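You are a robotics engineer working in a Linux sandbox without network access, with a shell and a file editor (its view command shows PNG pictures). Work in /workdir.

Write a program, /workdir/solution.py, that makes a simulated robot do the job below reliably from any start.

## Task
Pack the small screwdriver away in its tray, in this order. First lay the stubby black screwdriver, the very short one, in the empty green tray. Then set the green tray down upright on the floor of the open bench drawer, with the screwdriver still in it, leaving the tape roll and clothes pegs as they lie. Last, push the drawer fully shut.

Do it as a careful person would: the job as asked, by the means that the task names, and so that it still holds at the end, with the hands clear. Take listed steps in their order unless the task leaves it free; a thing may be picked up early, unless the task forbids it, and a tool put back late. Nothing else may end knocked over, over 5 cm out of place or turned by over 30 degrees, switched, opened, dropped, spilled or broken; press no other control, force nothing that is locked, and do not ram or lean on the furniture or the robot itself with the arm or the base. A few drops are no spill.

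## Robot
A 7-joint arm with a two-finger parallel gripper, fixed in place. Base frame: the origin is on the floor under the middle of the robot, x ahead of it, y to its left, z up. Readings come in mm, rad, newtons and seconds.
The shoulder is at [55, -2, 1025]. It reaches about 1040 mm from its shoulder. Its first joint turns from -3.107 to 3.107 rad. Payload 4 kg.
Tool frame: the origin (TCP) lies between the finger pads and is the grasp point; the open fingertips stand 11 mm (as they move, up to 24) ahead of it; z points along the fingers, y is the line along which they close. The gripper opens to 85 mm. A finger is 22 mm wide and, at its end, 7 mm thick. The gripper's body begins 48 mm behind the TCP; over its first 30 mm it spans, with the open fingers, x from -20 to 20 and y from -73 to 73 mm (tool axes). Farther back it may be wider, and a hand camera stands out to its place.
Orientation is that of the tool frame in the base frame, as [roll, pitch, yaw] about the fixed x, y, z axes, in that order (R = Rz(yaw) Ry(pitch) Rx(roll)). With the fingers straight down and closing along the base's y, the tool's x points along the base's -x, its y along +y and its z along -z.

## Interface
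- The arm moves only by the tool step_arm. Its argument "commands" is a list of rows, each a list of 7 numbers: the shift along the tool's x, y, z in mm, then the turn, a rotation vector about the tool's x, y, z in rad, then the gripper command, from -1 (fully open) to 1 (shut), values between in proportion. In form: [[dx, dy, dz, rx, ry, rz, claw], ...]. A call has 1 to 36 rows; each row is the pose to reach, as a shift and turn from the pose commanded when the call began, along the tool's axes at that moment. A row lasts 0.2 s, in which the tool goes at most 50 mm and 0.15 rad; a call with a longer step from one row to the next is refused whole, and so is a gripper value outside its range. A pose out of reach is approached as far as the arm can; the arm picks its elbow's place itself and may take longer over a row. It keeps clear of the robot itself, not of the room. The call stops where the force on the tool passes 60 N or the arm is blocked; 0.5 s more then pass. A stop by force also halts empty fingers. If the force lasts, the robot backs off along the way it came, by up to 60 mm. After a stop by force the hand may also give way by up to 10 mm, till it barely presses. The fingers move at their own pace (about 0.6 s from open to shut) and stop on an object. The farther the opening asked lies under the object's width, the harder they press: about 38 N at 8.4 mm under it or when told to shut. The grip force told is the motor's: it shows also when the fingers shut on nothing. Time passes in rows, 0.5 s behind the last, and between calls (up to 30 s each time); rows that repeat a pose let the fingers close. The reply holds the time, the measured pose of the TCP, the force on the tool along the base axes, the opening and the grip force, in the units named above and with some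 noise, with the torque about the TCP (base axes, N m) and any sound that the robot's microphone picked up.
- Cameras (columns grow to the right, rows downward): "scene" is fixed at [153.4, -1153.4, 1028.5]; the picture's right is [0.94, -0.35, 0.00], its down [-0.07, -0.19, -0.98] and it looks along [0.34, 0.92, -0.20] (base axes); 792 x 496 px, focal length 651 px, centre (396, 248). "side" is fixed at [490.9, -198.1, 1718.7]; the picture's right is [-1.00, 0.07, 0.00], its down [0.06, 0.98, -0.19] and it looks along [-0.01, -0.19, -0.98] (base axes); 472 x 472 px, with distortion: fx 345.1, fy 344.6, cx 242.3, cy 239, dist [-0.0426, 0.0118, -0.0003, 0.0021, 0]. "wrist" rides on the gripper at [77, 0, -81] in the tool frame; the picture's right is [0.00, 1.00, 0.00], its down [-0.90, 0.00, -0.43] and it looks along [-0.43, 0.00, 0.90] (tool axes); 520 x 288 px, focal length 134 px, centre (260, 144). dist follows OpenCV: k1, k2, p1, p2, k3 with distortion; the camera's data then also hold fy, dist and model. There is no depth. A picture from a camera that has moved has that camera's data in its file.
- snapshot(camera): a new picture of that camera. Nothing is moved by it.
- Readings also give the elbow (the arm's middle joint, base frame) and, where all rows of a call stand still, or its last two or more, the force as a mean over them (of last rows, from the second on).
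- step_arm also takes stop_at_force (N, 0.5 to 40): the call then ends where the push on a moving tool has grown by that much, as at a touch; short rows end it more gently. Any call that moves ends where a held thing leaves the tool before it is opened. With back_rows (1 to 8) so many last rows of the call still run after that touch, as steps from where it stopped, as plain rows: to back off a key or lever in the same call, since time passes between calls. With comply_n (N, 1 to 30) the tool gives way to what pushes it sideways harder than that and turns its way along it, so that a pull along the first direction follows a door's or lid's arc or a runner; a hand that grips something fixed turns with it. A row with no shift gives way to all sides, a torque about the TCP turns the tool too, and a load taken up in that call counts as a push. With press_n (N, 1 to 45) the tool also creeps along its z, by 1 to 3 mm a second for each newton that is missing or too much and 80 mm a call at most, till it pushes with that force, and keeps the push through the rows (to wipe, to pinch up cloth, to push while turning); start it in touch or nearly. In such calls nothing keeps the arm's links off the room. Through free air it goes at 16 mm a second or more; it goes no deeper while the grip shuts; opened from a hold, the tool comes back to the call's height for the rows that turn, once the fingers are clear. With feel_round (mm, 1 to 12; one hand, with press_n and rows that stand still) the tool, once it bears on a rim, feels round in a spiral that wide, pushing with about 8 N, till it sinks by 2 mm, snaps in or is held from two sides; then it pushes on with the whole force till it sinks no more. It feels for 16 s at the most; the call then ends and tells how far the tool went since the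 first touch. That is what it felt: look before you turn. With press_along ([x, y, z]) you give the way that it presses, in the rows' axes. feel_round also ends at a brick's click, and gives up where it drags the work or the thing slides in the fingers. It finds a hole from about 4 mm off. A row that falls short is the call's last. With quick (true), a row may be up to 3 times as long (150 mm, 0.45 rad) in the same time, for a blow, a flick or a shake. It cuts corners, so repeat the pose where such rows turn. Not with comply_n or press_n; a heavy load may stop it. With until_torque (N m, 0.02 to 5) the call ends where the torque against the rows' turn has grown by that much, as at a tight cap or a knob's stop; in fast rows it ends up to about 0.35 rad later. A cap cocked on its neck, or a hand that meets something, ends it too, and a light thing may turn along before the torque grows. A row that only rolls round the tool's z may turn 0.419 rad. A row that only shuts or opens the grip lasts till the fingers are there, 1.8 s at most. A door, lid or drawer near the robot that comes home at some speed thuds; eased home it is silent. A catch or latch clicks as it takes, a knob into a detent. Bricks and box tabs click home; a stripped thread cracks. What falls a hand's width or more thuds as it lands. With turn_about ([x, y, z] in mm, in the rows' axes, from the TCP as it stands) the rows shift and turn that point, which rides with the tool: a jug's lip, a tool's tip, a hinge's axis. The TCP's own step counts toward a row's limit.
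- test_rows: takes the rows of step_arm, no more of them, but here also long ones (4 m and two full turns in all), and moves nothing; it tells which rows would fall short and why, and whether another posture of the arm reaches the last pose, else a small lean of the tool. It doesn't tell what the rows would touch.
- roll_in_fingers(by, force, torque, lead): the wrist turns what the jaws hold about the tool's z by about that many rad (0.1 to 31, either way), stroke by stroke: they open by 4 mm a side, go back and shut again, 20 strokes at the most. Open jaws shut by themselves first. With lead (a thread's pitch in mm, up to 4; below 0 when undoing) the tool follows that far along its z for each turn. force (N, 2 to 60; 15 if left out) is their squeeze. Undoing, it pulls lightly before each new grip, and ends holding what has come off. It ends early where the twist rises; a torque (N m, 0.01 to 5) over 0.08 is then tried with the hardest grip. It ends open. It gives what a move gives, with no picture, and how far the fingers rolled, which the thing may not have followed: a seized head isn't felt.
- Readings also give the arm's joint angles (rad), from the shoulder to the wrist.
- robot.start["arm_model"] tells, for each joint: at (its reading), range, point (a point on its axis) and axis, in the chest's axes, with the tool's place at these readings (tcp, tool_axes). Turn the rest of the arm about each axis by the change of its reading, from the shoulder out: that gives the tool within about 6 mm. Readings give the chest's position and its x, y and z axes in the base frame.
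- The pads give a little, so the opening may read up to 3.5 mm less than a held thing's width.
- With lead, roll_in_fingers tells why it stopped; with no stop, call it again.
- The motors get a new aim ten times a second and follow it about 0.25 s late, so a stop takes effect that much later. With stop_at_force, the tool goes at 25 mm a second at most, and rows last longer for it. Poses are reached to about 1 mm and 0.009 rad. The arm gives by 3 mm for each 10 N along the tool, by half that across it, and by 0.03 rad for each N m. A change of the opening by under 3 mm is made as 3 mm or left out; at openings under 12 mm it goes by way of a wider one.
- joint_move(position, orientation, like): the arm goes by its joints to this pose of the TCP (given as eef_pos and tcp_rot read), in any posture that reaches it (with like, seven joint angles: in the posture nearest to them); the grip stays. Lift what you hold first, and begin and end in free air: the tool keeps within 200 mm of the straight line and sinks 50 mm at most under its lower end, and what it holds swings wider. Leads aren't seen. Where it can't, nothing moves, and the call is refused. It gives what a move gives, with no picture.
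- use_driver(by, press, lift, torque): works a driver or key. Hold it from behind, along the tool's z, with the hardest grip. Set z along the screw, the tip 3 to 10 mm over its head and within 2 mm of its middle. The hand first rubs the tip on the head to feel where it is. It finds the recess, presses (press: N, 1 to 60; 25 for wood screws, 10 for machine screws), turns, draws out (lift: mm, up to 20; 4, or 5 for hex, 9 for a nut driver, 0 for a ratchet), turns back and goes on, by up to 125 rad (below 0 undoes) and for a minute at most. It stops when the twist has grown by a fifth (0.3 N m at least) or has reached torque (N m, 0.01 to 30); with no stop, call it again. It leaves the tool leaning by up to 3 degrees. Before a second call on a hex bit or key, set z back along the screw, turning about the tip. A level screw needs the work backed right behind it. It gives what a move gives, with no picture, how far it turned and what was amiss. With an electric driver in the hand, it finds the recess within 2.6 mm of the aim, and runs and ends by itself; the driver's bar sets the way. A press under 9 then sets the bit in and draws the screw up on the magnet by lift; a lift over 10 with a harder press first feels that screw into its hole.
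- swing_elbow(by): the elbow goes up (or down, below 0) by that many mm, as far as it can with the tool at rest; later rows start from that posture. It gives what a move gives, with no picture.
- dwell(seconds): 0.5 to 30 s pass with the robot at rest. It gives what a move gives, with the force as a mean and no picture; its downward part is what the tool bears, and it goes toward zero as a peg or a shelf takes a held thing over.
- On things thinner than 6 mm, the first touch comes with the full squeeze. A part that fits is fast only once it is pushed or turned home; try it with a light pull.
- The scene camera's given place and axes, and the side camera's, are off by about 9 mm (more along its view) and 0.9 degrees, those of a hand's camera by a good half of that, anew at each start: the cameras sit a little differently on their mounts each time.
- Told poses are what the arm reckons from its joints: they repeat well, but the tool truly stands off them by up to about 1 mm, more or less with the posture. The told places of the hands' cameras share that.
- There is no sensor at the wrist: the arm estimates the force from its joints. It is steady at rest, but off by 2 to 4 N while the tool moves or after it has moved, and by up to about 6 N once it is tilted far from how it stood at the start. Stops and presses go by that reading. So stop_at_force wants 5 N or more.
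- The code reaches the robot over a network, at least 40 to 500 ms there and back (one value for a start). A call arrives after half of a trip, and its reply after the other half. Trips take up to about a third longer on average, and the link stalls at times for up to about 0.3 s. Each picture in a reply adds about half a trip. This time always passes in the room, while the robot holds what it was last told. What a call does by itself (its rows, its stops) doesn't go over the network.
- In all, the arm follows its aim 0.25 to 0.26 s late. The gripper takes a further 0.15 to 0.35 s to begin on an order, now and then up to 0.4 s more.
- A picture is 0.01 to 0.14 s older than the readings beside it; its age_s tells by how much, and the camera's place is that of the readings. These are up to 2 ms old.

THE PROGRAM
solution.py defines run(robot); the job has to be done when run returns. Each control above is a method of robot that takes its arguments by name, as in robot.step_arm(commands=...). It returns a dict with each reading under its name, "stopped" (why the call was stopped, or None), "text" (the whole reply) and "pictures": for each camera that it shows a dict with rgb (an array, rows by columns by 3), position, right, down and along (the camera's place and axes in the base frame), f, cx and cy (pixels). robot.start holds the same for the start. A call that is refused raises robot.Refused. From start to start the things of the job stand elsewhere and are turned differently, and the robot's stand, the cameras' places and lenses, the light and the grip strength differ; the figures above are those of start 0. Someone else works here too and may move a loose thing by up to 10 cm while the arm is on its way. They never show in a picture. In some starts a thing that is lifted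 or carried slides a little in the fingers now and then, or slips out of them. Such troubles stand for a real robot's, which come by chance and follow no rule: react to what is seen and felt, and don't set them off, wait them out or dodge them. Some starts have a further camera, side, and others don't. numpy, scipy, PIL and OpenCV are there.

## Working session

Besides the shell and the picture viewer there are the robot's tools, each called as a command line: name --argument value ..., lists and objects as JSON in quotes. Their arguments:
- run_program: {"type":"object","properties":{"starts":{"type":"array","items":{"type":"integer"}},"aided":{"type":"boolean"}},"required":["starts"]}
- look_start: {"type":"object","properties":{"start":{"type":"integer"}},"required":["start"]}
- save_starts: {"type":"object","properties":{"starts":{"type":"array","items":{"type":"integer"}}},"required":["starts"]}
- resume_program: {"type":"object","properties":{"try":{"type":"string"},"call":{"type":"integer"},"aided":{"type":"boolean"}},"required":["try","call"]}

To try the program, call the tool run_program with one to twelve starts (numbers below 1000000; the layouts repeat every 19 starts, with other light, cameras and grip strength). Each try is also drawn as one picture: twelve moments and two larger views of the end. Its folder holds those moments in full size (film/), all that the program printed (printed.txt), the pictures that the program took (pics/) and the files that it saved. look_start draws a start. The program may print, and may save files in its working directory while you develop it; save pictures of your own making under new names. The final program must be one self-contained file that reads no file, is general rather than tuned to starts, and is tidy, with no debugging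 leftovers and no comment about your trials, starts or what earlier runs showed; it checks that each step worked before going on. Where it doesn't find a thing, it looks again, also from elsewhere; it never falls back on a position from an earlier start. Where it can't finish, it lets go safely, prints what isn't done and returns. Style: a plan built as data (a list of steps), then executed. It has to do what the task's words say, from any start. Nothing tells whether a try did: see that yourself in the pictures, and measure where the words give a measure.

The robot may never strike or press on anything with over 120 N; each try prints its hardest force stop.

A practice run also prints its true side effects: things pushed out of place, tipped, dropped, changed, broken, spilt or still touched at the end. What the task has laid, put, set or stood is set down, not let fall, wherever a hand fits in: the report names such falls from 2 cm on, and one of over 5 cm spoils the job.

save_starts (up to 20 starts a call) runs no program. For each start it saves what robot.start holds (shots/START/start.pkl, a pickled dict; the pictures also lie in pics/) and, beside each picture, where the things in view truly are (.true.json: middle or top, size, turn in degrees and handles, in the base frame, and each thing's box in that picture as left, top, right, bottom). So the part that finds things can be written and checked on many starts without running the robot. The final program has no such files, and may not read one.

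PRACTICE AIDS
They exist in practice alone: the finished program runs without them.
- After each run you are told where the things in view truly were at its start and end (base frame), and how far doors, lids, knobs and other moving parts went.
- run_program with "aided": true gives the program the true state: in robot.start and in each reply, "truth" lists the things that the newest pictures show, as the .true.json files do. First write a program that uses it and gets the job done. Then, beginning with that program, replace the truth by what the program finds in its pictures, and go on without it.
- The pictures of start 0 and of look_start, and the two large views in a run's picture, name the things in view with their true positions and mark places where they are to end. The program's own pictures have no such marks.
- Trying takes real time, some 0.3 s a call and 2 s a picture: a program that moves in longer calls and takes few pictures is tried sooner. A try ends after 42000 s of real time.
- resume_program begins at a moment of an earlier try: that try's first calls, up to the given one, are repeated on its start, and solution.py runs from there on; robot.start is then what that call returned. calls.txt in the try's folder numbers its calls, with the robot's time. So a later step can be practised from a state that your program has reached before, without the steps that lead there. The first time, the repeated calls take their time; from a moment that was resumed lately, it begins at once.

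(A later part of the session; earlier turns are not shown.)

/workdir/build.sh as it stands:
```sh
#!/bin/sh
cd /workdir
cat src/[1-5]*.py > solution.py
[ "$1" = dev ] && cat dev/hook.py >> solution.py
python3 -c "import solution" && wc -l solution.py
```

```bash
cd /workdir && cat src/30_arm.py src/40_plan.py
```

```text
# ---------------------------------------------------------------- the arm

class Arm:
    """Moves the hand along smooth paths and knows what it can reach."""

    ROW_TIME, ROWS_PER_CALL = 0.2, 36
    EASY_REACH, FULL_REACH, NEAREST = 650.0, 724.0, 290.0
    WRIST_TURN = 2.6

    def __init__(self, robot):
        self.robot = robot
        self.state = robot.start
        self.opening = FULL_OPENING
        model = robot.start["arm_model"]
        joints = np.array(model["point"])
        self.shoulder = np.array(robot.start["chest position"]) + [*joints[0, :2], joints[1, 2]]
        self.hand_length = np.linalg.norm(joints[5] - model["tcp"])

    @property
    def pose(self):
        roll, pitch, yaw = self.state["tcp_rot"]
        return frame(*self.state["eef_pos"], yaw, pitch, roll)

    @property
    def width(self):
        return self.state["width"]

    def wrist(self, poses):
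        """The wrist's centre, counted from the shoulder."""
        return poses[..., :3, 3] - self.hand_length * poses[..., :3, 2] - self.shoulder

    def bearing(self, points):
        return np.arctan2(points[..., 1] - self.shoulder[1], points[..., 0] - self.shoulder[0])

    def strain(self, poses):
        """A cost that grows towards the ends of the arm's range and is infinite beyond them."""
        wrist = self.wrist(poses)
        stretch = np.linalg.norm(wrist, axis=-1)
        twist = np.abs(wrap(heading_of(poses) - np.arctan2(wrist[..., 1], wrist[..., 0])))
        cost = (np.maximum(stretch - self.EASY_REACH, 0) / (self.FULL_REACH - self.EASY_REACH)) ** 3
        cost = 2 * cost + shortfall(self.WRIST_TURN - twist, 0.8)
        return np.where((stretch < self.FULL_REACH) & (stretch > self.NEAREST) & (twist < self.WRIST_TURN), cost, np.inf)

    def between(self, start, goal, shares):
        """Poses on the straight way from start to goal, the hand turning round the side its joints allow."""
        ends = []
        for pose in (start, goal):
            yaw, pitch, roll = Rotation.from_matrix(pose[:3, :3]).as_euler("ZYX")
            wrist = self.wrist(pose)
            bearing = np.arctan2(wrist[1], wrist[0])
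            ends.append([*pose[:3, 3], bearing + wrap(yaw - bearing), pitch, np.pi + wrap(roll - np.pi)])
        first, last = np.array(ends)
        if np.linalg.norm(last[:3] - first[:3]) < 200 and abs(wrap(last[3] - first[3])) < 0.2:
            last[3] = first[3] + wrap(last[3] - first[3])
        return frame(*(first + np.outer(shares, last - first)).T)

    def rows(self, poses):
        local = np.linalg.inv(self.pose) @ poses
        turns = Rotation.from_matrix(local[:, :3, :3]).as_rotvec()
        claw = np.full(len(poses), 1 - 2 * self.opening / FULL_OPENING)
        return np.c_[local[:, :3, 3], turns, claw].tolist()

    def send(self, poses, **options):
        self.state = self.robot.step_arm(commands=self.rows(poses), **options)
        return self.state["stopped"]

    def path(self, goal, speed, spin, eased):
        start = self.pose
        sample = self.between(start, goal, np.linspace(0, 1, 13))
        turn = Rotation.from_matrix(np.swapaxes(sample[:-1, :3, :3], 1, 2) @ sample[1:, :3, :3]).magnitude().max() * 12
        seconds = max(np.linalg.norm(goal[:3, 3] - start[:3, 3]) / speed, turn / spin)
        count = max(int(np.ceil(seconds * (1.5 if eased else 1) / self.ROW_TIME)), 1)
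        shares = np.arange(1, count + 1) / count
        return self.between(start, goal, shares ** 2 * (3 - 2 * shares) if eased else shares)

    def run(self, path, **options):
        """Follows the path, call by call; returns why it stopped early, or None."""
        begin = 0
        while begin < len(path):
            piece = path[begin:begin + self.ROWS_PER_CALL]
            turns = Rotation.from_matrix(self.pose[:3, :3].T @ piece[:, :3, :3]).magnitude()
            if turns.max() > 2.0:
                piece = piece[:np.argmax(turns > 2.0)]
            stopped = self.send(piece, **options)
            if stopped:
                return stopped
            begin += len(piece)
        return None

    def move(self, goal, speed=200.0, spin=0.6):
        """A move through free air."""
        stopped = self.run(self.path(goal, speed, spin, eased=True))
        if stopped:
            raise Setback(f"a move ended early ({stopped})")

    def feel(self, goal, speed=25.0, force=8.0):
        """A slow move that ends at a touch; returns why it ended early, or None."""
        return self.run(self.path(goal, speed, 0.3, eased=False), stop_at_force=force)

    def grip(self, opening):
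        self.opening = float(opening)
        self.send(np.stack([self.pose] * 3))


# ---------------------------------------------------------------- choosing grips and places

DRIVER_OPENING, DRIVER_RELEASE = 58.0, 44.0
RIM_OPENING = 22.0
TIP_GAP = 3.0
PUSH_RUN_UP = 25.0
STAND = Block(np.eye(4), (190, 190), 900)
LOOKING_DOWN = hand_frame(-35, 0, -106, pitch=np.radians(25.4))


def plan_look(arm, station, obstacles):
    """The pose of the hand in which its camera looks down from the station, or from as near it as is easy."""
    back, turn = grid(np.arange(-100, 501, 20), np.radians((0, -20, 20, -40, 40, -60, 60)))
    bearing = arm.bearing(station[:3, 3])
    poses = frame(-back * np.cos(bearing), -back * np.sin(bearing)) @ station @ frame(yaw=turn) @ LOOKING_DOWN
    gap = clearance(poses, hand_balls(FULL_OPENING), obstacles)
    return poses[np.argmin(arm.strain(poses) + np.abs(back) / 60 + (turn / 0.5) ** 2 + 5 * shortfall(gap, 25))]


def plan_route(arm, goal, balls, obstacles):
    """The stops of the most direct way to the goal that keeps the balls off the obstacles."""
    start = arm.pose
    routes = [[goal], [frame(*0.4 * (goal[:3, 3] - start[:3, 3])) @ start, goal]]
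    routes += [[*(raised(pose, max(BENCH_Z + height - pose[2, 3], 0)) for pose in (start, goal)), goal] for height in (50, 110, 170)]
    costs = []
    for rank, stops in enumerate(routes):
        poses = np.concatenate([arm.between(first, last, np.linspace(0, 1, 30)) for first, last in zip([start, *stops], stops)])
        costs.append(0.05 * rank + shortfall(clearance(poses, balls, obstacles).min(), 15) + 0.3 * np.isinf(arm.strain(poses)).any())
    return routes[np.argmin(costs)]


def driver_grips():
    """Ways to take the handle from above, in the screwdriver's frame, with their costs."""
    side, skew, pitch, roll = grid((0, np.pi), np.radians((0, -10, 10, -20, 20)), np.radians(np.arange(-20, 56, 5)),
                                   np.radians((0, -6, 6, -12, 12, -17, 17, -22, 22)))
    axes = frame(yaw=skew, roll=roll) @ hand_frame(heading=side, pitch=pitch)
    corners = np.vstack([fingertip_corners(DRIVER_OPENING), fingertip_corners(2 * HANDLE_FLAT)])
    lowest = apply(axes, corners)[..., 2].min(-1)
    depth = (HANDLE_FLAT - TIP_GAP + lowest) / -axes[:, 2, 2]
    cost = (np.abs(pitch - 0.15) / 0.7) ** 2 + (pitch < 0) * 0.2 + (roll / 0.17) ** 2 + (skew / 0.12) ** 2 + (side > 0) * 0.3
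    return axes @ frame(z=depth), cost


def seated_grip(driver, hand):
    """The hand's pose in the frame of a screwdriver that the closing jaws have turned parallel to themselves."""
    grip = np.linalg.inv(driver) @ hand
    return frame(yaw=np.arctan(grip[0, 1] / grip[1, 1])) @ grip


def driver_berths(tray):
    """Ways for the screwdriver to lie in the tray, with their costs."""
    side, skew, roll = grid((0, np.pi), np.radians((0, -8, 8, -16, 16, -24, 24, -32, 32)), np.radians((0, -8, 8, -16, 16, -24, 24)))
    middle = (TIP_X - HANDLE_HALF) / 2
    berths = tray @ frame(z=TRAY_WALL + HANDLE_FLAT, yaw=side + skew, roll=roll) @ frame(x=-middle + 2 * np.abs(skew) / 0.14)
    cost = (skew / 0.35) ** 2 + (roll / 0.35) ** 2
    return berths, cost + 4 * shortfall(clearance(berths, DRIVER_BALLS, tray_walls(tray)), 12)


def plan_lay(arm, grip, tray, fixtures, clutter):
    """The best pose of the hand for laying down a screwdriver held with this grip, and its cost."""
    berths, cost = driver_berths(tray)
    poses = berths @ grip
    lowest = apply(poses, fingertip_corners(DRIVER_RELEASE))[..., 2].min(-1)
    lift = np.maximum(tray[2, 3] + TRAY_WALL + 1.0 - lowest, 0)
    poses = raised(poses, lift)
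    cost = cost + (lift / 3) ** 2 + arm.strain(poses) + arm.strain(raised(poses, 40))
    usable = np.flatnonzero(np.isfinite(cost))
    if not len(usable):
        return None, np.inf
    poses, cost, balls = poses[usable], cost[usable], hand_balls(DRIVER_RELEASE)
    gap = clearance(poses, balls, [*tray_walls(tray), *fixtures])
    cost = np.where(gap > 1.5, cost, np.inf) + 4 * shortfall(gap, 9) + shortfall(clearance(poses, balls, clutter), 20)
    return poses[cost.argmin()], cost.min()


def best_pair(poses, cost, follow_up, tries=40):
    """The first-stage pose whose own cost plus that of its best follow-up is least."""
    best, least = None, np.inf
    for index in np.argsort(cost)[:tries]:
        if cost[index] >= least:
            break
        total = cost[index] + follow_up(poses[index])
        if total < least:
            best, least = poses[index], total
    return best, least


def plan_driver_pick(arm, driver, obstacles, clutter, follow_up):
    """The pose of the hand for picking the screwdriver so that it can be laid down again."""
    grips, cost = driver_grips()
    poses = driver @ grips
    balls = hand_balls(DRIVER_OPENING)
    support = Block(driver, (500, 500), driver[2, 3] - HANDLE_FLAT)
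    gap = clearance(poses, balls, obstacles)
    room = clearance(poses, body_balls(DRIVER_OPENING), [support])
    cost = cost + arm.strain(poses) + arm.strain(raised(poses, 45)) + 3 * shortfall(gap, 10) + shortfall(room, 20)
    cost = np.where((gap > 0) & (room > 4), cost + shortfall(clearance(poses, balls, clutter), 20), np.inf)
    return best_pair(poses, cost, lambda pose: follow_up(seated_grip(driver, pose)), tries=200)


def rim_grips():
    """Ways to pinch a wall of the tray, in the tray's frame, with their costs."""
    wall, along, side, pitch = grid(np.arange(4), (0, -0.2, 0.2, -0.4, 0.4, -0.6, 0.6), (0, np.pi), np.radians(np.arange(-20, 51, 5)))
    short = wall % 2
    walls = frame(yaw=wall * np.pi / 2) @ frame(x=along * (TRAY_HALF[short] - 8), y=TRAY_HALF[1 - short] - TRAY_WALL / 2)
    axes = hand_frame(heading=side, pitch=pitch) @ frame(z=10 - tip_reach(0))
    lowest = apply(axes, fingertip_corners(10))[..., 2].min(-1)
    cost = (np.abs(pitch - 0.15) / 0.7) ** 2 + (pitch < 0) * 0.2 + (along / 0.6) ** 2 + 0.5 * short
    return walls @ raised(axes, TRAY_WALL + TIP_GAP - lowest), cost


def plain_grip(tray, hand):
    return np.linalg.inv(tray) @ hand


def tray_spots(drawer, contents):
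    """Free places for the tray on the drawer's floor, with their costs."""
    x, y, yaw = grid(np.arange(WALL_FRONT + 55, drawer.edge - 54, 10), np.arange(-210, 211, 14), np.radians(np.arange(0, 360, 15)))
    spots = drawer.pose @ frame(x, y, DRAWER_FLOOR_Z, yaw)
    gap = clearance(spots, TRAY_BALLS, [drawer.bench(), *drawer.walls(), *contents])
    for block in contents:
        inside = np.abs(apply(np.linalg.inv(spots), block.pose[None, :3, 3])[:, 0, :2]) < TRAY_HALF
        gap[inside.all(-1)] = 0
    cost = 5 * shortfall(gap, 40) + 0.2 * np.sin(2 * yaw) ** 2
    return spots[gap > 8], cost[gap > 8]


def plan_stow(arm, grip, drawer, contents, spots):
    """The best pose of the hand for setting down a tray held with this grip, and its cost."""
    poses = spots[0] @ grip
    cost = spots[1] + arm.strain(poses) + arm.strain(raised(poses, BENCH_Z - DRAWER_FLOOR_Z + 30))
    usable = np.flatnonzero(np.isfinite(cost))
    if not len(usable):
        return None, np.inf
    poses, cost = poses[usable], cost[usable]
    gap = clearance(poses, hand_balls(RIM_OPENING), [drawer.bench(), *drawer.walls(), *contents])
    cost = np.where(gap > 6, cost, np.inf) + 5 * shortfall(gap, 30)
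    return poses[cost.argmin()], cost.min()


def plan_tray_pick(arm, tray, load, obstacles, clutter, follow_up):
    """The pose of the hand for pinching the tray's wall, clear of what lies in it."""
    grips, cost = rim_grips()
    poses = tray @ grips
    balls = hand_balls(RIM_OPENING)
    support = Block(tray, (500, 500), tray[2, 3])
    gap = clearance(poses, balls, [*load, *obstacles])
    room = clearance(poses, body_balls(RIM_OPENING), [support, *tray_walls(tray)])
    cost = cost + arm.strain(poses) + arm.strain(raised(poses, 40)) + 4 * shortfall(gap, 7) + shortfall(room, 15)
    cost = np.where((gap > -2) & (room > 3), cost + shortfall(clearance(poses, balls, clutter), 20), np.inf)
    return best_pair(poses, cost, lambda pose: follow_up(plain_grip(tray, pose)))


def plan_push(arm, drawer):
    """The pose in which the shut fingertips meet the drawer's face beside its handle."""
    y, heading, pitch = grid((-190, -150, -110, 110, 150, 190), np.radians((0, -15, 15, -30, 30)), np.radians((30, 35, 40, 45, 50)))
    axes = hand_frame(heading=heading, pitch=pitch)
    corners = apply(axes, fingertip_corners(0))
    lead = corners[np.arange(len(y)), corners[..., 0].argmax(-1)]
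    local = frame(-lead[:, 0], y - lead[:, 1], PULL_Z - lead[:, 2]) @ axes
    travel = drawer.edge + BENCH_OVERHANG
    before, above, home = (drawer.pose @ frame(x, 0, z) @ local for x, z in ((-PUSH_RUN_UP, 0), (-PUSH_RUN_UP, 150), (travel, 0)))
    gap = np.minimum(clearance(home, body_balls(0), [drawer.bench()]), clearance(before, hand_balls(0), [STAND]))
    fold = np.linalg.norm(arm.wrist(above), axis=-1)
    cost = (arm.strain(before) + arm.strain(above) + arm.strain(home) + 3 * shortfall(gap, 15) + 3 * shortfall(fold - arm.NEAREST, 120)
            + (y / 250) ** 2 + (heading / 0.6) ** 2 + ((pitch - 0.7) / 0.3) ** 2)
    cost = np.where(gap > 3, cost, np.inf)
    return (drawer.pose @ local[cost.argmin()], cost.min())
```

```bash
cd /workdir && cat src/45_scene.py src/50_job.py
```

```text
# ---------------------------------------------------------------- what the robot knows

class Thing:
    """One of the two things to be moved: how it is handled, and where it was last seen."""

    def __init__(self, kind, balls, opening, release, widths, lift):
        self.kind, self.name, self.balls = kind, kind.name, balls
        self.opening, self.release, self.widths, self.lift = opening, release, widths, lift
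        self.pose = None

    def solids(self, pose):
        return [apply(pose, cue.hull) for cue in self.kind.cues]

    def shift_from(self, pose):
        return mismatch(pose, self.pose, self.balls[:, :3])


class Scene:
    """The drawer, the two things and what else lies about, as far as they have been seen."""

    def __init__(self):
        self.drawer = None
        self.clutter = self.contents = self.spots = None
        self.tray = Thing(TRAY, TRAY_BALLS, RIM_OPENING, RIM_OPENING, widths=(1, 6), lift=20)
        self.driver = Thing(DRIVER, DRIVER_BALLS, DRIVER_OPENING, DRIVER_RELEASE, widths=(24, 38), lift=42)

    def top(self):
        return Field(self.drawer.pose @ frame(self.drawer.edge, -450, BENCH_Z), (650, 1350))

    def floor(self):
        return Field(self.drawer.pose @ frame(WALL_FRONT + 6, 6 - WALL_INNER, DRAWER_FLOOR_Z), (self.drawer.edge - 6, 2 * WALL_INNER - 12))

    def vantages(self):
        """Places for the camera over the bench top and over the drawer."""
        places = ((45, 60, 340), (45, -150, 240), (45, 300, 240), (-170, -120, 200), (-170, 120, 200))
        return [self.drawer.pose @ frame(self.drawer.edge + x, y, BENCH_Z + z) for x, y, z in places]

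    def fixtures(self, thing):
        """What the hand must not touch, besides the support, while it works at a thing."""
        return [self.drawer.bench(), *self.drawer.walls(), *self.contents] if self.in_drawer(thing) else []

    def obstacles(self, held):
        """What the hand must keep off on its ways."""
        blocks = [STAND, *(self.contents or ()), *(self.clutter or ())]
        if self.drawer:
            blocks += [self.drawer.bench(), *self.drawer.walls()]
        if self.tray.pose is not None and held is not self.tray:
            blocks += tray_walls(self.tray.pose)
        if self.driver.pose is not None and held is None:
            blocks += driver_blocks(self.driver.pose)
        return blocks

    def located(self):
        return self.tray.pose is not None and self.driver.pose is not None

    def packed(self):
        return self.located() and lies_in(self.driver.pose, self.tray.pose)

    @staticmethod
    def in_drawer(thing):
        return thing.pose is not None and thing.pose[2, 3] < WALL_TOP_Z

    def put(self, thing, pose):
        """Notes a thing's new place; a screwdriver in the tray goes along with it."""
        if thing is self.tray and self.packed():
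            self.driver.pose = pose @ np.linalg.inv(thing.pose) @ self.driver.pose
        thing.pose = pose

    def sight(self, thing, view):
        """The best sighting of a thing near its last place, on the bench top or on the drawer's floor."""
        sightings = [] if thing.pose is None else [fit_thing(view, thing.kind, thing.pose, 8.0)]
        for field in (self.top(), self.floor()):
            sightings += [found for found in search(view, thing.kind, blobs(view, thing.kind, field, 3)) if lies_on(found.pose, field)]
        return max(sightings, key=merit, default=Sighting(None, 0.0, 0.0))

    def see(self, thing, view):
        """Updates a thing's place if the picture shows it clearly; returns whether it does."""
        pose = self.see_tray(view) if thing is self.tray else self.see_driver(view)
        if pose is not None:
            self.put(thing, pose)
        return pose is not None

    def see_tray(self, view):
        pose, match, seen = self.sight(self.tray, view)
        if match < 0.75 or seen < 0.35:
            return None
        reversed_ends = self.tray.pose is not None and pose[:3, 0] @ self.tray.pose[:3, 0] < 0
        return pose @ frame(yaw=np.pi * reversed_ends)

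    def see_driver(self, view):
        if self.tray.pose is not None:
            pose, match, seen = search_tray(view, self.tray.pose)
            if match > 0.42 and seen > 0.6 and lies_in(pose, self.tray.pose):
                return pose
        pose, match, seen = self.sight(self.driver, view)
        return pose if match > 0.57 and seen > 0.6 else None

    def solids(self):
        return [solid for thing in (self.tray, self.driver) for solid in thing.solids(thing.pose)]

    def scan_bench(self, view):
        top = self.top()
        self.clutter = find_obstacles(view, top._replace(corner=top.corner @ frame(14)), 85, self.solids())

    def scan_drawer(self, view):
        self.contents = find_obstacles(view, self.floor(), 26, self.solids())
        self.spots = tray_spots(self.drawer, self.contents)


# ---------------------------------------------------------------- the job

Hold = namedtuple("Hold", "thing grip origin")
Hold.__doc__ = "What the hand holds, the hand's pose in that thing's frame, and the hand's pose when it took it."


class Job:
    """The steps of the job and the moves that they share."""

    HOVER = 42.0

    def __init__(self, robot):
        self.arm = Arm(robot)
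        self.eye = Eye(robot, self.arm)
        self.scene = Scene()
        self.first_view = self.eye.view(robot.start["pictures"]["wrist"])
        self.drawer_picture = None
        self.hold = None
        self.set_in = self.pushed = self.shut = False

    def holds(self, thing):
        return self.hold is not None and self.hold.thing is thing

    def stowed(self):
        return self.set_in and self.scene.in_drawer(self.scene.tray)

    # ---- moving

    def check_hold(self):
        if self.hold and self.arm.width < 1:
            thing, self.hold = self.hold.thing, None
            raise Setback(f"the {thing.name} has slipped out of the fingers")

    def obstacles(self):
        return self.scene.obstacles(self.hold and self.hold.thing)

    def travel(self, goal):
        """Goes to the goal round the furniture; more gently with something in the hand."""
        balls, pace = hand_balls(self.arm.opening), (200.0, 0.6)
        if self.hold:
            load = self.hold.thing.balls
            balls, pace = np.vstack([balls, np.c_[apply(np.linalg.inv(self.hold.grip), load[:, :3]), load[:, 3]]]), (120.0, 0.45)
        for stop in plan_route(self.arm, goal, balls, self.obstacles()):
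            if mismatch(stop, self.arm.pose, balls[:, :3]) > 1.5:
                self.arm.move(stop, *pace)
                self.check_hold()

    def rise(self):
        """Goes straight up till the hand is clear of the bench and the drawer."""
        self.arm.move(raised(self.arm.pose, max(BENCH_Z + 65 - self.arm.pose[2, 3], 10)), speed=100)

    def descend(self, goal):
        """Goes down to the goal by feel; a touch that holds it off twice is a setback."""
        for _ in range(2):
            self.arm.feel(goal)
            self.check_hold()
            if np.linalg.norm(self.arm.pose[:3, 3] - goal[:3, 3]) < 4.5:
                return
        raise Setback("the hand met something on its way down")

    def release(self):
        opening, self.hold = self.hold.thing.release, None
        self.arm.grip(opening)
        self.rise()

    def set_down(self, goal):
        """Lowers the held thing till its support takes it over, lets go and rises."""
        self.descend(raised(goal, 8))
        self.arm.feel(raised(goal, -8), speed=6, force=6)
        self.check_hold()
        self.scene.put(self.hold.thing, goal @ np.linalg.inv(self.hold.grip))
        self.release()

    # ---- looking

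    def look(self):
        """A view from where the hand is, with what it holds blanked out."""
        return self.eye.look(self.hold.thing.solids(np.linalg.inv(self.hold.grip)) if self.hold else ())

    def look_from(self, station):
        self.travel(plan_look(self.arm, station, self.obstacles()))
        return self.look()

    def find(self, *things):
        """Looks for things from close above their last places, then from all round, till each has been seen."""
        near = [frame(*thing.pose[:2, 3], BENCH_Z + 210, self.arm.bearing(thing.pose[:3, 3])) @ frame(-50)
                for thing in things if thing.pose is not None]
        missing = list(things)
        for station in near + self.scene.vantages():
            view = self.look_from(station)
            while missing and self.scene.see(missing[0], view):
                del missing[0]
            if not missing:
                return
        missing[0].pose = None
        raise Setback(f"the {missing[0].name} is nowhere to be seen")

    def follow_slide(self):
        """Corrects the grip if the picture shows that the held thing has slid in the fingers."""
        thing, grip, _ = self.hold
        view = self.eye.look()
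        pose, match, seen = fit_held(view, thing.kind, grip)
        if match > 0.7 and seen > 0.3 and mismatch(pose, view.hand @ np.linalg.inv(grip), thing.balls[:, :3]) > 7:
            self.hold = self.hold._replace(grip=np.linalg.inv(pose) @ view.hand)

    # ---- picking

    def hover(self, thing, plan):
        """Brings the hand over the pose planned at a thing, planning anew while the thing is not where it was."""
        for _ in range(5):
            expected, (goal, _) = thing.pose, plan()
            if goal is None:
                raise Setback(f"the hand cannot get at the {thing.name}")
            self.travel(raised(goal, self.HOVER))
            if not self.scene.see(thing, self.look()):
                self.find(thing)
            elif thing.shift_from(expected) < 10:
                goal = thing.pose @ np.linalg.inv(expected) @ goal
                self.travel(raised(goal, self.HOVER))
                return goal
        raise Setback(f"the {thing.name} is never where it was seen")

    def pick(self, thing, plan, grip_of):
        """Takes a thing and lifts it a little, checking before, at and after the grip that it is there."""
        self.arm.opening = thing.opening
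        goal = self.hover(thing, plan)
        expected = thing.pose
        self.descend(goal)
        if self.scene.see(thing, self.look()) and thing.shift_from(expected) > 8:
            raise Setback(f"the {thing.name} has moved")
        self.arm.grip(0)
        if not thing.widths[0] < self.arm.width < thing.widths[1]:
            self.arm.grip(thing.opening)
            raise Setback(f"the fingers did not close on the {thing.name}")
        self.hold = Hold(thing, grip_of(expected, goal), goal)
        self.arm.move(raised(goal, thing.lift), speed=60)
        self.check_hold()

    def lay_plan(self, grip):
        scene = self.scene
        return plan_lay(self.arm, grip, scene.tray.pose, scene.fixtures(scene.tray), scene.clutter)

    def stow_plan(self, grip):
        scene = self.scene
        return plan_stow(self.arm, grip, scene.drawer, scene.contents, scene.spots)

    # ---- the steps

    def find_drawer(self):
        """Looks round, then from above the likeliest place, till a look from there bears it out."""
        views = [self.first_view]
        start = self.first_view.hand[:3, 3]
        for turn in (0.0, -0.7, 0.7):
            views.append(self.look_from(frame(yaw=turn) @ frame(*start, self.arm.bearing(start)) @ frame(35, 0, 106)))
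            guess, score = spot_drawer([views[0], views[-1]])
            for _ in range(3):
                if score < 0.5:
                    break
                views.append(self.look_from(guess.vantage()))
                guess, score = spot_drawer(views[-1:])
                x, y, _ = apply(np.linalg.inv(guess.pose), [views[-1].position])[0]
                if score > 0.65 and 15 < x < 130 and abs(y) < 120:
                    self.eye.mount_error = find_mount_error(views)
                    pose, contrast = fit_drawer(self.eye.view(views[-1].picture), guess)
                    if contrast > 0.3:
                        self.scene.drawer, self.drawer_picture = guess._replace(pose=pose), views[-1].picture
                        return
        raise Setback("no open drawer is to be seen")

    def survey_bench(self):
        """Finds the bench's edge, the two things, and what else lies on the bench and in the drawer."""
        scene = self.scene
        view = self.look_from(scene.vantages()[0])
        edge, contrast = fit_bench_edge(view, scene.drawer.pose)
        if contrast < 0.25:
            scene.drawer = None
            raise Setback("the edge of the bench does not show")
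        self.eye.tint, scene.drawer = view.tint, scene.drawer._replace(edge=edge)
        if not (scene.see(scene.tray, view) and scene.see(scene.driver, view)):
            self.locate()
        scene.scan_bench(view)
        scene.scan_drawer(self.eye.view(self.drawer_picture))

    def locate(self):
        self.find(self.scene.tray, self.scene.driver)

    def pick_driver(self):
        scene, self.set_in = self.scene, False
        self.pick(scene.driver, lambda: plan_driver_pick(
            self.arm, scene.driver.pose, tray_walls(scene.tray.pose) + scene.fixtures(scene.driver), scene.clutter,
            lambda grip: self.lay_plan(grip)[1]), seated_grip)

    def lay_driver(self):
        self.set_down(self.hover(self.scene.tray, lambda: self.lay_plan(self.hold.grip)))
        self.locate()

    def pick_tray(self):
        """A tray that has fallen into the drawer is taken again too, unless the hand cannot get at it."""
        scene = self.scene

        def plan():
            return plan_tray_pick(self.arm, scene.tray.pose, driver_blocks(scene.driver.pose), scene.fixtures(scene.tray),
                                  scene.clutter, lambda grip: self.stow_plan(grip)[1])

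        self.set_in = scene.in_drawer(scene.tray) and plan()[0] is None
        if not self.set_in:
            self.pick(scene.tray, plan, plain_grip)

    def stow_tray(self):
        tray = self.scene.tray
        self.follow_slide()
        goal, _ = self.stow_plan(self.hold.grip)
        if goal is None:
            raise Setback("there is no room for the tray in the drawer")
        spot = goal @ np.linalg.inv(self.hold.grip)
        self.travel(raised(goal, tray.pose[2, 3] + tray.lift - DRAWER_FLOOR_Z))
        self.descend(raised(goal, 30))
        self.follow_slide()
        self.set_down(spot @ self.hold.grip)
        self.set_in = True
        self.locate()

    def shut_drawer(self):
        """Pushes the face with the shut fingertips, creeps the last of the way and presses till it gives no more."""
        arm, drawer = self.arm, self.scene.drawer
        touch, cost = plan_push(arm, drawer)
        if not np.isfinite(cost):
            raise Setback("the drawer's face is out of reach")
        inward, home = drawer.pose[:3, 0], drawer.edge + BENCH_OVERHANG

        def pushed_by(depth):
            return frame(*depth * inward) @ touch

        def depth():
            return (arm.pose[:3, 3] - touch[:3, 3]) @ inward

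        arm.opening = 0.0
        self.travel(raised(pushed_by(-PUSH_RUN_UP), 150))
        self.descend(pushed_by(-PUSH_RUN_UP))
        self.pushed = True
        arm.feel(pushed_by(home - 15), force=40)
        for speed, force in ((3, 15), (5, 30), (10, 40)):
            before = depth()
            felt_home = arm.feel(pushed_by(home + 25), speed, force) is not None and depth() > home - 8
            if felt_home and depth() - before < 1.5:
                break
        arm.move(pushed_by(max(depth() - 100, -PUSH_RUN_UP)), speed=100)
        self.rise()
        self.shut = felt_home and not juts_out(self.look_from(drawer.pose @ frame(drawer.edge + 20, 0, BENCH_Z + 280)), drawer)

    # ---- setbacks

    def let_go(self):
        """Empties the hand, setting what it holds back where it came from, and lifts it clear."""
        with suppress(Setback):
            self.check_hold()
            if self.hold:
                self.travel(raised(self.hold.origin, self.hold.thing.lift))
        if self.hold:
            self.arm.feel(raised(self.arm.pose, -200), speed=12, force=6)
            self.release()
        else:
            self.rise()

    def regroup(self):
        """After a setback: empties the hand and, unless the drawer has been pushed, looks at everything anew."""
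        self.let_go()
        if self.scene.contents is not None and not self.pushed:
            self.locate()
            self.scene.scan_drawer(self.look_from(self.scene.drawer.vantage()))


# ---------------------------------------------------------------- the plan

Step = namedtuple("Step", "aim act done")

PLAN = [
    Step("find the open drawer", Job.find_drawer, lambda job: job.scene.drawer is not None),
    Step("survey the bench", Job.survey_bench, lambda job: job.scene.contents is not None),
    Step("locate the tray and the screwdriver", Job.locate, lambda job: job.scene.located()),
    Step("pick up the screwdriver", Job.pick_driver, lambda job: job.holds(job.scene.driver) or job.scene.packed()),
    Step("lay the screwdriver in the tray", Job.lay_driver, lambda job: job.scene.packed()),
    Step("pick up the tray", Job.pick_tray, lambda job: job.holds(job.scene.tray) or job.stowed()),
    Step("set the tray down in the drawer", Job.stow_tray, Job.stowed),
    Step("push the drawer shut", Job.shut_drawer, lambda job: job.shut),
]
ATTEMPTS = 6


def run(robot):
    """Always does the first step whose aim is not met, so that a setback leads back as far as it must."""
    job, attempts = Job(robot), Counter()
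    setbacks = (Setback, robot.Refused)
    while True:
        open_steps = [step for step in PLAN if not step.done(job)]
        if not open_steps:
            print("Done: the screwdriver is in the tray, the tray is in the drawer and the drawer is shut.")
            return
        step = open_steps[0]
        attempts[step.aim] += 1
        if attempts[step.aim] > ATTEMPTS:
            with suppress(*setbacks):
                job.let_go()
            print("Not done: " + "; ".join(step.aim for step in open_steps) + ".")
            return
        try:
            step.act(job)
        except setbacks as setback:
            print(f"Could not {step.aim}: {setback}.")
            with suppress(*setbacks):
                job.regroup()
```

```bash
cd /workdir && sed -i 's/match > 0.57 and seen > 0.6/match > 0.53 and seen > 0.6/' src/45_scene.py && ./build.sh dev && cat dev/hook.py && cat dev/summ.py
```

```text
1287 solution.py


# ======== dev hook (test builds only)
import pickle as _pickle, time as _time, traceback as _tb
np.set_printoptions(precision=1, suppress=True, linewidth=190)
_LOG, _TXT, _run = [], [], run
def _say(*a): _TXT.append(' '.join(str(x) for x in a))
def _p(pose):
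    return None if pose is None else np.array([*pose[:3, 3], np.degrees(heading_of(pose))])
def _wrap(owner, name, after=None, before=None):
    f = getattr(owner, name) if not isinstance(owner, dict) else owner[name]
    def g(*a, **k):
        if before: before(*a, **k)
        r = f(*a, **k)
        if after: after(r, *a, **k)
        return r
    if isinstance(owner, dict): owner[name] = g
    else: setattr(owner, name, g)
def _sent(r, arm, poses, **o):
    s = arm.state
    extra = [k + ': ' + str(v) for k, v in s.items() if k.startswith('heard')]
    _say(f"     t{s['clock']} n{len(poses)} at", arm.pose[:3, 3], 'err', arm.pose[:3, 3] - poses[-1][:3, 3], 'F', s['wrist_force'], 'w', s['width'], 'q', np.array(s['joint angles']), o or '', (r or '')[:75], extra or '')
_wrap(Arm, 'send', _sent)
def _look(self, load=()):
    r = self.robot.snapshot(camera='wrist'); v = self.view(r['pictures']['wrist'], load)
    tr = r.get('truth') or []
    _LOG.append(dict(pic=v.picture, truth=tr, pose=v.hand, width=v.opening, err=self.mount_error, tint=self.tint, load=load))
    _say(f'   LOOK {len(_LOG) - 1}', [(t['name'][:7], t['handles'][0] if t['name'][0] == 's' else t['centre'], t.get('yaw'), t.get('tilt')) for t in tr if t['name'] in ('stubby screwdriver', 'green parts tray')])
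    return v
Eye.look = _look
_wrap(Scene, 'sight', lambda r, s, t, v: _say('   sight', t.name, _p(r.pose), f'{r.match:.2f} {r.seen:.2f}'))
G = globals()
_wrap(G, 'search_tray', lambda r, v, t: _say('   in tray', _p(r.pose), f'{r.match:.2f} {r.seen:.2f}', lies_in(r.pose, t)))
_wrap(G, 'fit_held', lambda r, v, k, g: _say('   held', _p(r.pose), f'{r.match:.2f} {r.seen:.2f} off {mismatch(r.pose, v.hand @ np.linalg.inv(g), TRAY_BALLS[:, :3]):.1f}'))
_wrap(G, 'spot_drawer', lambda r, v: _say('   spot', len(v), _p(r[0].pose), f'{r[1]:.2f}'))
_wrap(G, 'fit_drawer', lambda r, v, g: _say('   drawer', _p(r[0]), f'{r[1]:.2f}'))
_wrap(G, 'fit_bench_edge', lambda r, v, g: _say('   edge', r[0], f'{r[1]:.2f}', 'cam', apply(np.linalg.inv(g), [v.position])[0]))
_wrap(G, 'find_mount_error', lambda r, v: _say('   mount', r))
_wrap(G, 'juts_out', lambda r, v, d: _say('   juts', r))
_wrap(G, 'find_obstacles', lambda r, v, f, h, k: _say('   obstacles', h, len(r), [((np.linalg.inv(f.corner) @ b.pose)[:2, 3].round().tolist(), np.round(b.half).tolist()) for b in r] if h < 50 else ''))
_wrap(G, 'plan_route', lambda r, *a: len(r) > 1 and _say('   route', len(r)))
for _n in ('plan_driver_pick', 'plan_tray_pick', 'plan_push'):
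    _wrap(G, _n, lambda r, *a, _n=_n: _say('  ', _n, _p(r[0]), f'{r[1]:.2f}'))
for _n in ('regroup', 'let_go', 'find'):
    _wrap(Job, _n, before=lambda *a, _n=_n: _say('  >', _n))
def _step(s):
    def act(job):
        _say('STEP', s.aim, f'cpu {_time.process_time():.1f}')
        try: s.act(job)
        except Exception as e:
            _say('SETBACK', repr(e)); raise
    return s._replace(act=act)
PLAN[:] = [_step(s) for s in PLAN]
def run(robot):
    try: _run(robot)
    except Exception:
        _say(_tb.format_exc()); print('CRASH', _tb.format_exc()[-400:])
    finally:
        _say(f'END cpu {_time.process_time():.1f}')
        _pickle.dump(_LOG, open('log.pkl', 'wb')); open('log.txt', 'w').write('\n'.join(_TXT) + '\n')
import sys,glob,re
for d in sorted(sum([glob.glob(f'/workdir/runs/{a}_start*') for a in sys.argv[1:]],[]),key=lambda s:(s[14:17],int(s.split('start')[-1]))):
    try: L=open(d+'/log.txt').read().split('\n')
    except: print(d,'no log'); continue
    last=lambda k,n=1:[' '.join(l.replace('True','').replace('False','').split(']')[-1].split()[:n]) for l in L if l.strip().startswith(k)]
    tr=[tuple(map(float,x.split())) for x in last('sight green',2)]; dv=[tuple(map(float,x.split())) for x in last('sight screw',2)]
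    it=[float(x) for x in last('in tray')]
    print(d[14:],'spot',','.join(last('spot')),'dr',','.join(last('drawer')),'edge',[l.split()[1:3] for l in L if l.strip().startswith('edge')][0],
      'tray',min(t[0] for t in tr),min(t[1] for t in tr),'drv',[t[0] for t in dv],'in',sorted(it)[-4:],'held',[l.split()[-1] for l in L if l.strip().startswith('held')],
      'plan',','.join(last('plan_')),'route',len(last('route')),'thud',sum('thud' in l for l in L),[l[8:] for l in L if l.startswith('SETBACK')] or '')
```

run_program --starts '[53,54,55,56,48,50]'

```text
start 53: the program ran to its end; ended at 122 s after 51 calls; force stops 0; side effects: none; picture: runs/009_start53/film.png
truly, at the start (base frame, mm): stubby screwdriver middle [603.0, 391.0, 765.0], turned -45.0 degrees; the green parts tray top [677.0, 287.0, 753.0], turned 32.0 degrees; green parts tray middle [677.0, 287.0, 762.0], turned 32.0 degrees; the right bench drawer top [644.0, 120.0, 600.0], turned -45.0 degrees; right bench drawer middle [640.0, 116.0, 623.0], slid to 250.0 (shut 0.0, open 330.0); jaw of the blue spare peg middle [581.0, 84.0, 615.0], turned to -0.0 degrees (shut 0.0, open 22.0)
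truly, at the end (base frame, mm): stubby screwdriver middle [907.0, 142.0, 619.0], turned -44.0 degrees; green parts tray middle [904.0, 141.0, 612.0], turned 45.0 degrees; right bench drawer middle [817.0, 293.0, 623.0], slid to -0.0 (shut 0.0, open 330.0); jaw of the blue spare peg middle [758.0, 261.0, 615.0], turned to -0.0 degrees (shut 0.0, open 22.0); clothes peg middle [755.0, 264.0, 601.0], turned -45.0 degrees; jaw of the red spare peg middle [801.0, 289.0, 615.0], turned to -0.0 degrees (shut 0.0, open 22.0); clothes peg middle [797.0, 292.0, 601.0], turned -35.0 degrees; jaw of the yellow spare peg middle [843.0, 318.0, 615.0], turned to -0.0 degrees (shut 0.0, open 22.0); clothes peg middle [839.0, 320.0, 601.0], turned -25.0 degrees; masking tape middle [686.0, 403.0, 612.0], turned -45.0 degrees
truly, parts that move: right bench drawer slides from 0 (shut) to 330 (open) mm: 250 at the start, -0 to 250 on the way, -0 at the end; jaw of the blue spare peg turns from 0 (shut) to 22 (open) degrees: -0 at the start, -0 to -0 on the way, -0 at the end; jaw of the red spare peg turns from 0 (shut) to 22 (open) degrees: -0 at the start, -0 to -0 on the way, -0 at the end; jaw of the yellow spare peg turns from 0 (shut) to 22 (open) degrees: -0 at the start, -0 to -0 on the way, -0 at the end; left bench drawer slides from 0 (shut) to 330 (open) mm: 0 at the start, 0 to 0 on the way, 0 at the end
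Done: the screwdriver is in the tray, the tray is in the drawer and the drawer is shut.

start 54: the program ran to its end; ended at 146 s after 63 calls; force stops 0; side effects: none; picture: runs/009_start54/film.png
truly, at the start (base frame, mm): stubby screwdriver middle [702.0, -100.0, 765.0], turned -90.0 degrees; the green parts tray top [774.0, -231.0, 753.0], turned -128.0 degrees; green parts tray middle [774.0, -231.0, 762.0], turned -128.0 degrees; the right bench drawer top [540.0, -321.0, 600.0], turned -90.0 degrees; right bench drawer middle [534.0, -321.0, 623.0], slid to 250.0 (shut 0.0, open 330.0); jaw of the blue spare peg middle [470.0, -302.0, 615.0], turned to -0.0 degrees (shut 0.0, open 22.0); jaw of the red spare peg middle [520.0, -312.0, 615.0], turned to -0.0 degrees (shut 0.0, open 22.0); masking tape middle [520.0, -150.0, 612.0], turned -90.0 degrees; jaw of the yellow spare peg middle [571.0, -322.0, 615.0], turned to -0.0 degrees (shut 0.0, open 22.0); clothes peg middle [470.0, -298.0, 601.0], turned -90.0 degrees; clothes peg middle [520.0, -308.0, 601.0], turned -80.0 degrees; clothes peg middle [569.0, -318.0, 601.0], turned -70.0 degrees
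truly, at the end (base frame, mm): stubby screwdriver middle [743.0, -506.0, 619.0], turned -90.0 degrees; green parts tray middle [742.0, -505.0, 612.0], turned -180.0 degrees; right bench drawer middle [784.0, -321.0, 623.0], slid to -0.0 (shut 0.0, open 330.0); jaw of the red spare peg middle [770.0, -312.0, 615.0], turned to -0.0 degrees (shut 0.0, open 22.0); jaw of the yellow spare peg middle [821.0, -322.0, 615.0], turned to -0.0 degrees (shut 0.0, open 22.0); masking tape middle [770.0, -150.0, 612.0], turned -90.0 degrees
truly, parts that move: right bench drawer slides from 0 (shut) to 330 (open) mm: 250 at the start, -0 to 250 on the way, -0 at the end; jaw of the blue spare peg turns from 0 (shut) to 22 (open) degrees: -0 at the start, -0 to -0 on the way, -0 at the end; jaw of the red spare peg turns from 0 (shut) to 22 (open) degrees: -0 at the start, -0 to -0 on the way, -0 at the end; jaw of the yellow spare peg turns from 0 (shut) to 22 (open) degrees: -0 at the start, -0 to -0 on the way, -0 at the end; left front armrest thread slides from 0 (shut) to 0 (open) mm: -0 at the start, -0 to -0 on the way, -0 at the end
Could not pick up the screwdriver: a move ended early (stopped in row 6: the held thing left the tool; the commanded pose is now the measured one).
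Done: the screwdriver is in the tray, the tray is in the drawer and the drawer is shut.

start 55: the program ran to its end; ended at 17 s after 19 calls; force stops 0; side effects: none; picture: runs/009_start55/film.png
truly, at the start (base frame, mm): stubby screwdriver middle [603.0, 391.0, 765.0], turned -45.0 degrees; the green parts tray top [818.0, 299.0, 753.0], turned -16.0 degrees; green parts tray middle [818.0, 299.0, 762.0], turned -16.0 degrees; the right bench drawer top [644.0, 119.0, 600.0], turned -45.0 degrees; right bench drawer middle [640.0, 115.0, 623.0], slid to 250.0 (shut 0.0, open 330.0); jaw of the blue spare peg middle [581.0, 83.0, 615.0], turned to -0.0 degrees (shut 0.0, open 22.0)
truly, at the end (base frame, mm): stubby screwdriver middle [603.0, 391.0, 765.0], turned -45.0 degrees; the green parts tray top [818.0, 299.0, 753.0], turned -16.0 degrees; green parts tray middle [818.0, 299.0, 762.0], turned -16.0 degrees; the right bench drawer top [644.0, 119.0, 600.0], turned -45.0 degrees; right bench drawer middle [640.0, 115.0, 623.0], slid to 250.0 (shut 0.0, open 330.0)
truly, parts that move: right bench drawer slides from 0 (shut) to 330 (open) mm: 250 at the start, 250 to 250 on the way, 250 at the end; jaw of the blue spare peg turns from 0 (shut) to 22 (open) degrees: -0 at the start, -0 to -0 on the way, -0 at the end
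Could not find the open drawer: row 1 steps farther than a row can; nothing moved.
Could not find the open drawer: the rows must be a list of 1 to 36 entries.
Could not find the open drawer: the rows must be a list of 1 to 36 entries.
Could not find the open drawer: the rows must be a list of 1 to 36 entries.
Could not find the open drawer: the rows must be a list of 1 to 36 entries.
Could not find the open drawer: row 1 steps farther than a row can; nothing moved.
Not done: find the open drawer; survey the bench; locate the tray and the screwdriver; pick up the screwdriver; lay the screwdriver in the tray; pick up the tray; set the tray down in the drawer; push the drawer shut.

start 56: the program ran to its end; ended at 138 s after 53 calls; force stops 0; side effects: none; picture: runs/009_start56/film.png
truly, at the start (base frame, mm): stubby screwdriver middle [461.0, 674.0, 765.0], turned -45.0 degrees; the green parts tray top [698.0, 423.0, 753.0], turned 128.0 degrees; green parts tray middle [698.0, 423.0, 762.0], turned 128.0 degrees; the right bench drawer top [503.0, 402.0, 600.0], turned -45.0 degrees; right bench drawer middle [499.0, 398.0, 623.0], slid to 250.0 (shut 0.0, open 330.0)
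truly, at the end (base frame, mm): stubby screwdriver middle [735.0, 482.0, 619.0], turned -135.0 degrees; green parts tray middle [733.0, 480.0, 612.0], turned 135.0 degrees; right bench drawer middle [676.0, 575.0, 623.0], slid to -0.0 (shut 0.0, open 330.0); jaw of the blue spare peg middle [616.0, 543.0, 615.0], turned to -0.0 degrees (shut 0.0, open 22.0); clothes peg middle [613.0, 546.0, 601.0], turned -45.0 degrees; jaw of the red spare peg middle [659.0, 572.0, 615.0], turned to -0.0 degrees (shut 0.0, open 22.0); clothes peg middle [655.0, 574.0, 601.0], turned -35.0 degrees; jaw of the yellow spare peg middle [702.0, 600.0, 615.0], turned to -0.0 degrees (shut 0.0, open 22.0); clothes peg middle [698.0, 602.0, 601.0], turned -25.0 degrees; masking tape middle [544.0, 686.0, 612.0], turned -45.0 degrees
truly, parts that move: right bench drawer slides from 0 (shut) to 330 (open) mm: 250 at the start, -0 to 250 on the way, -0 at the end; jaw of the blue spare peg turns from 0 (shut) to 22 (open) degrees: -0 at the start, -0 to -0 on the way, -0 at the end; jaw of the red spare peg turns from 0 (shut) to 22 (open) degrees: -0 at the start, -0 to -0 on the way, -0 at the end; jaw of the yellow spare peg turns from 0 (shut) to 22 (open) degrees: -0 at the start, -0 to -0 on the way, -0 at the end
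Done: the screwdriver is in the tray, the tray is in the drawer and the drawer is shut.

start 48: the program ran to its end; ended at 132 s after 51 calls; force stops 0; side effects: none; picture: runs/009_start48/film.png
truly, at the start (base frame, mm): stubby screwdriver middle [638.0, 356.0, 765.0], turned -45.0 degrees; the green parts tray top [704.0, 231.0, 753.0], turned 63.0 degrees; green parts tray middle [704.0, 231.0, 762.0], turned 63.0 degrees; the right bench drawer top [680.0, 84.0, 600.0], turned -45.0 degrees; right bench drawer middle [676.0, 80.0, 623.0], slid to 250.0 (shut 0.0, open 330.0); jaw of the blue spare peg middle [617.0, 48.0, 615.0], turned to -0.0 degrees (shut 0.0, open 22.0); clothes peg middle [613.0, 52.0, 601.0], turned -45.0 degrees; jaw of the red spare peg middle [659.0, 77.0, 615.0], turned to -0.0 degrees (shut 0.0, open 22.0); clothes peg middle [656.0, 79.0, 601.0], turned -35.0 degrees; jaw of the yellow spare peg middle [702.0, 106.0, 615.0], turned to -0.0 degrees (shut 0.0, open 22.0); masking tape middle [544.0, 191.0, 612.0], turned -45.0 degrees; clothes peg middle [698.0, 107.0, 601.0], turned -25.0 degrees
truly, at the end (base frame, mm): stubby screwdriver middle [948.0, 97.0, 619.0], turned -45.0 degrees; green parts tray middle [947.0, 96.0, 612.0], turned 45.0 degrees; right bench drawer middle [853.0, 257.0, 623.0], slid to -0.0 (shut 0.0, open 330.0); jaw of the blue spare peg middle [793.0, 225.0, 615.0], turned to -0.0 degrees (shut 0.0, open 22.0); clothes peg middle [790.0, 228.0, 601.0], turned -45.0 degrees; jaw of the red spare peg middle [836.0, 254.0, 615.0], turned to -0.0 degrees (shut 0.0, open 22.0); clothes peg middle [832.0, 256.0, 601.0], turned -35.0 degrees; jaw of the yellow spare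 peg middle [879.0, 282.0, 615.0], turned to -0.0 degrees (shut 0.0, open 22.0); clothes peg middle [874.0, 284.0, 601.0], turned -25.0 degrees; masking tape middle [721.0, 368.0, 612.0], turned -45.0 degrees
truly, parts that move: right bench drawer slides from 0 (shut) to 330 (open) mm: 250 at the start, -0 to 250 on the way, -0 at the end; jaw of the blue spare peg turns from 0 (shut) to 22 (open) degrees: -0 at the start, -0 to -0 on the way, -0 at the end; jaw of the red spare peg turns from 0 (shut) to 22 (open) degrees: -0 at the start, -0 to -0 on the way, -0 at the end; jaw of the yellow spare peg turns from 0 (shut) to 22 (open) degrees: -0 at the start, -0 to -0 on the way, -0 at the end; left bench drawer slides from 0 (shut) to 330 (open) mm: 0 at the start, 0 to 0 on the way, 0 at the end
Done: the screwdriver is in the tray, the tray is in the drawer and the drawer is shut.

start 50: the program ran to its end; ended at 119 s after 50 calls; force stops 0; side effects: none; picture: runs/009_start50/film.png
truly, at the start (base frame, mm): stubby screwdriver middle [532.0, 391.0, 765.0], turned -45.0 degrees; the green parts tray top [626.0, 288.0, 753.0], turned 46.0 degrees; green parts tray middle [626.0, 288.0, 762.0], turned 46.0 degrees; the right bench drawer top [574.0, 119.0, 600.0], turned -45.0 degrees; right bench drawer middle [570.0, 115.0, 623.0], slid to 250.0 (shut 0.0, open 330.0); jaw of the blue spare peg middle [511.0, 83.0, 615.0], turned to -0.0 degrees (shut 0.0, open 22.0); clothes peg middle [507.0, 87.0, 601.0], turned -45.0 degrees; jaw of the red spare peg middle [553.0, 112.0, 615.0], turned to -0.0 degrees (shut 0.0, open 22.0); clothes peg middle [549.0, 115.0, 601.0], turned -35.0 degrees
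truly, at the end (base frame, mm): stubby screwdriver middle [815.0, 164.0, 619.0], turned -44.0 degrees; green parts tray middle [813.0, 162.0, 612.0], turned 45.0 degrees; right bench drawer middle [747.0, 292.0, 623.0], slid to -0.0 (shut 0.0, open 330.0); jaw of the blue spare peg middle [687.0, 260.0, 615.0], turned to -0.0 degrees (shut 0.0, open 22.0); clothes peg middle [684.0, 263.0, 601.0], turned -45.0 degrees; jaw of the red spare peg middle [730.0, 289.0, 615.0], turned to -0.0 degrees (shut 0.0, open 22.0); jaw of the yellow spare peg middle [773.0, 317.0, 615.0], turned to -0.0 degrees (shut 0.0, open 22.0); masking tape middle [615.0, 403.0, 612.0], turned -45.0 degrees
truly, parts that move: right bench drawer slides from 0 (shut) to 330 (open) mm: 250 at the start, -0 to 250 on the way, -0 at the end; jaw of the blue spare peg turns from 0 (shut) to 22 (open) degrees: -0 at the start, -0 to -0 on the way, -0 at the end; jaw of the red spare peg turns from 0 (shut) to 22 (open) degrees: -0 at the start, -0 to -0 on the way, -0 at the end; jaw of the yellow spare peg turns from 0 (shut) to 22 (open) degrees: -0 at the start, -0 to -0 on the way, -0 at the end; left bench drawer slides from 0 (shut) to 330 (open) mm: 0 at the start, 0 to 0 on the way, 0 at the end
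Done: the screwdriver is in the tray, the tray is in the drawer and the drawer is shut.
```

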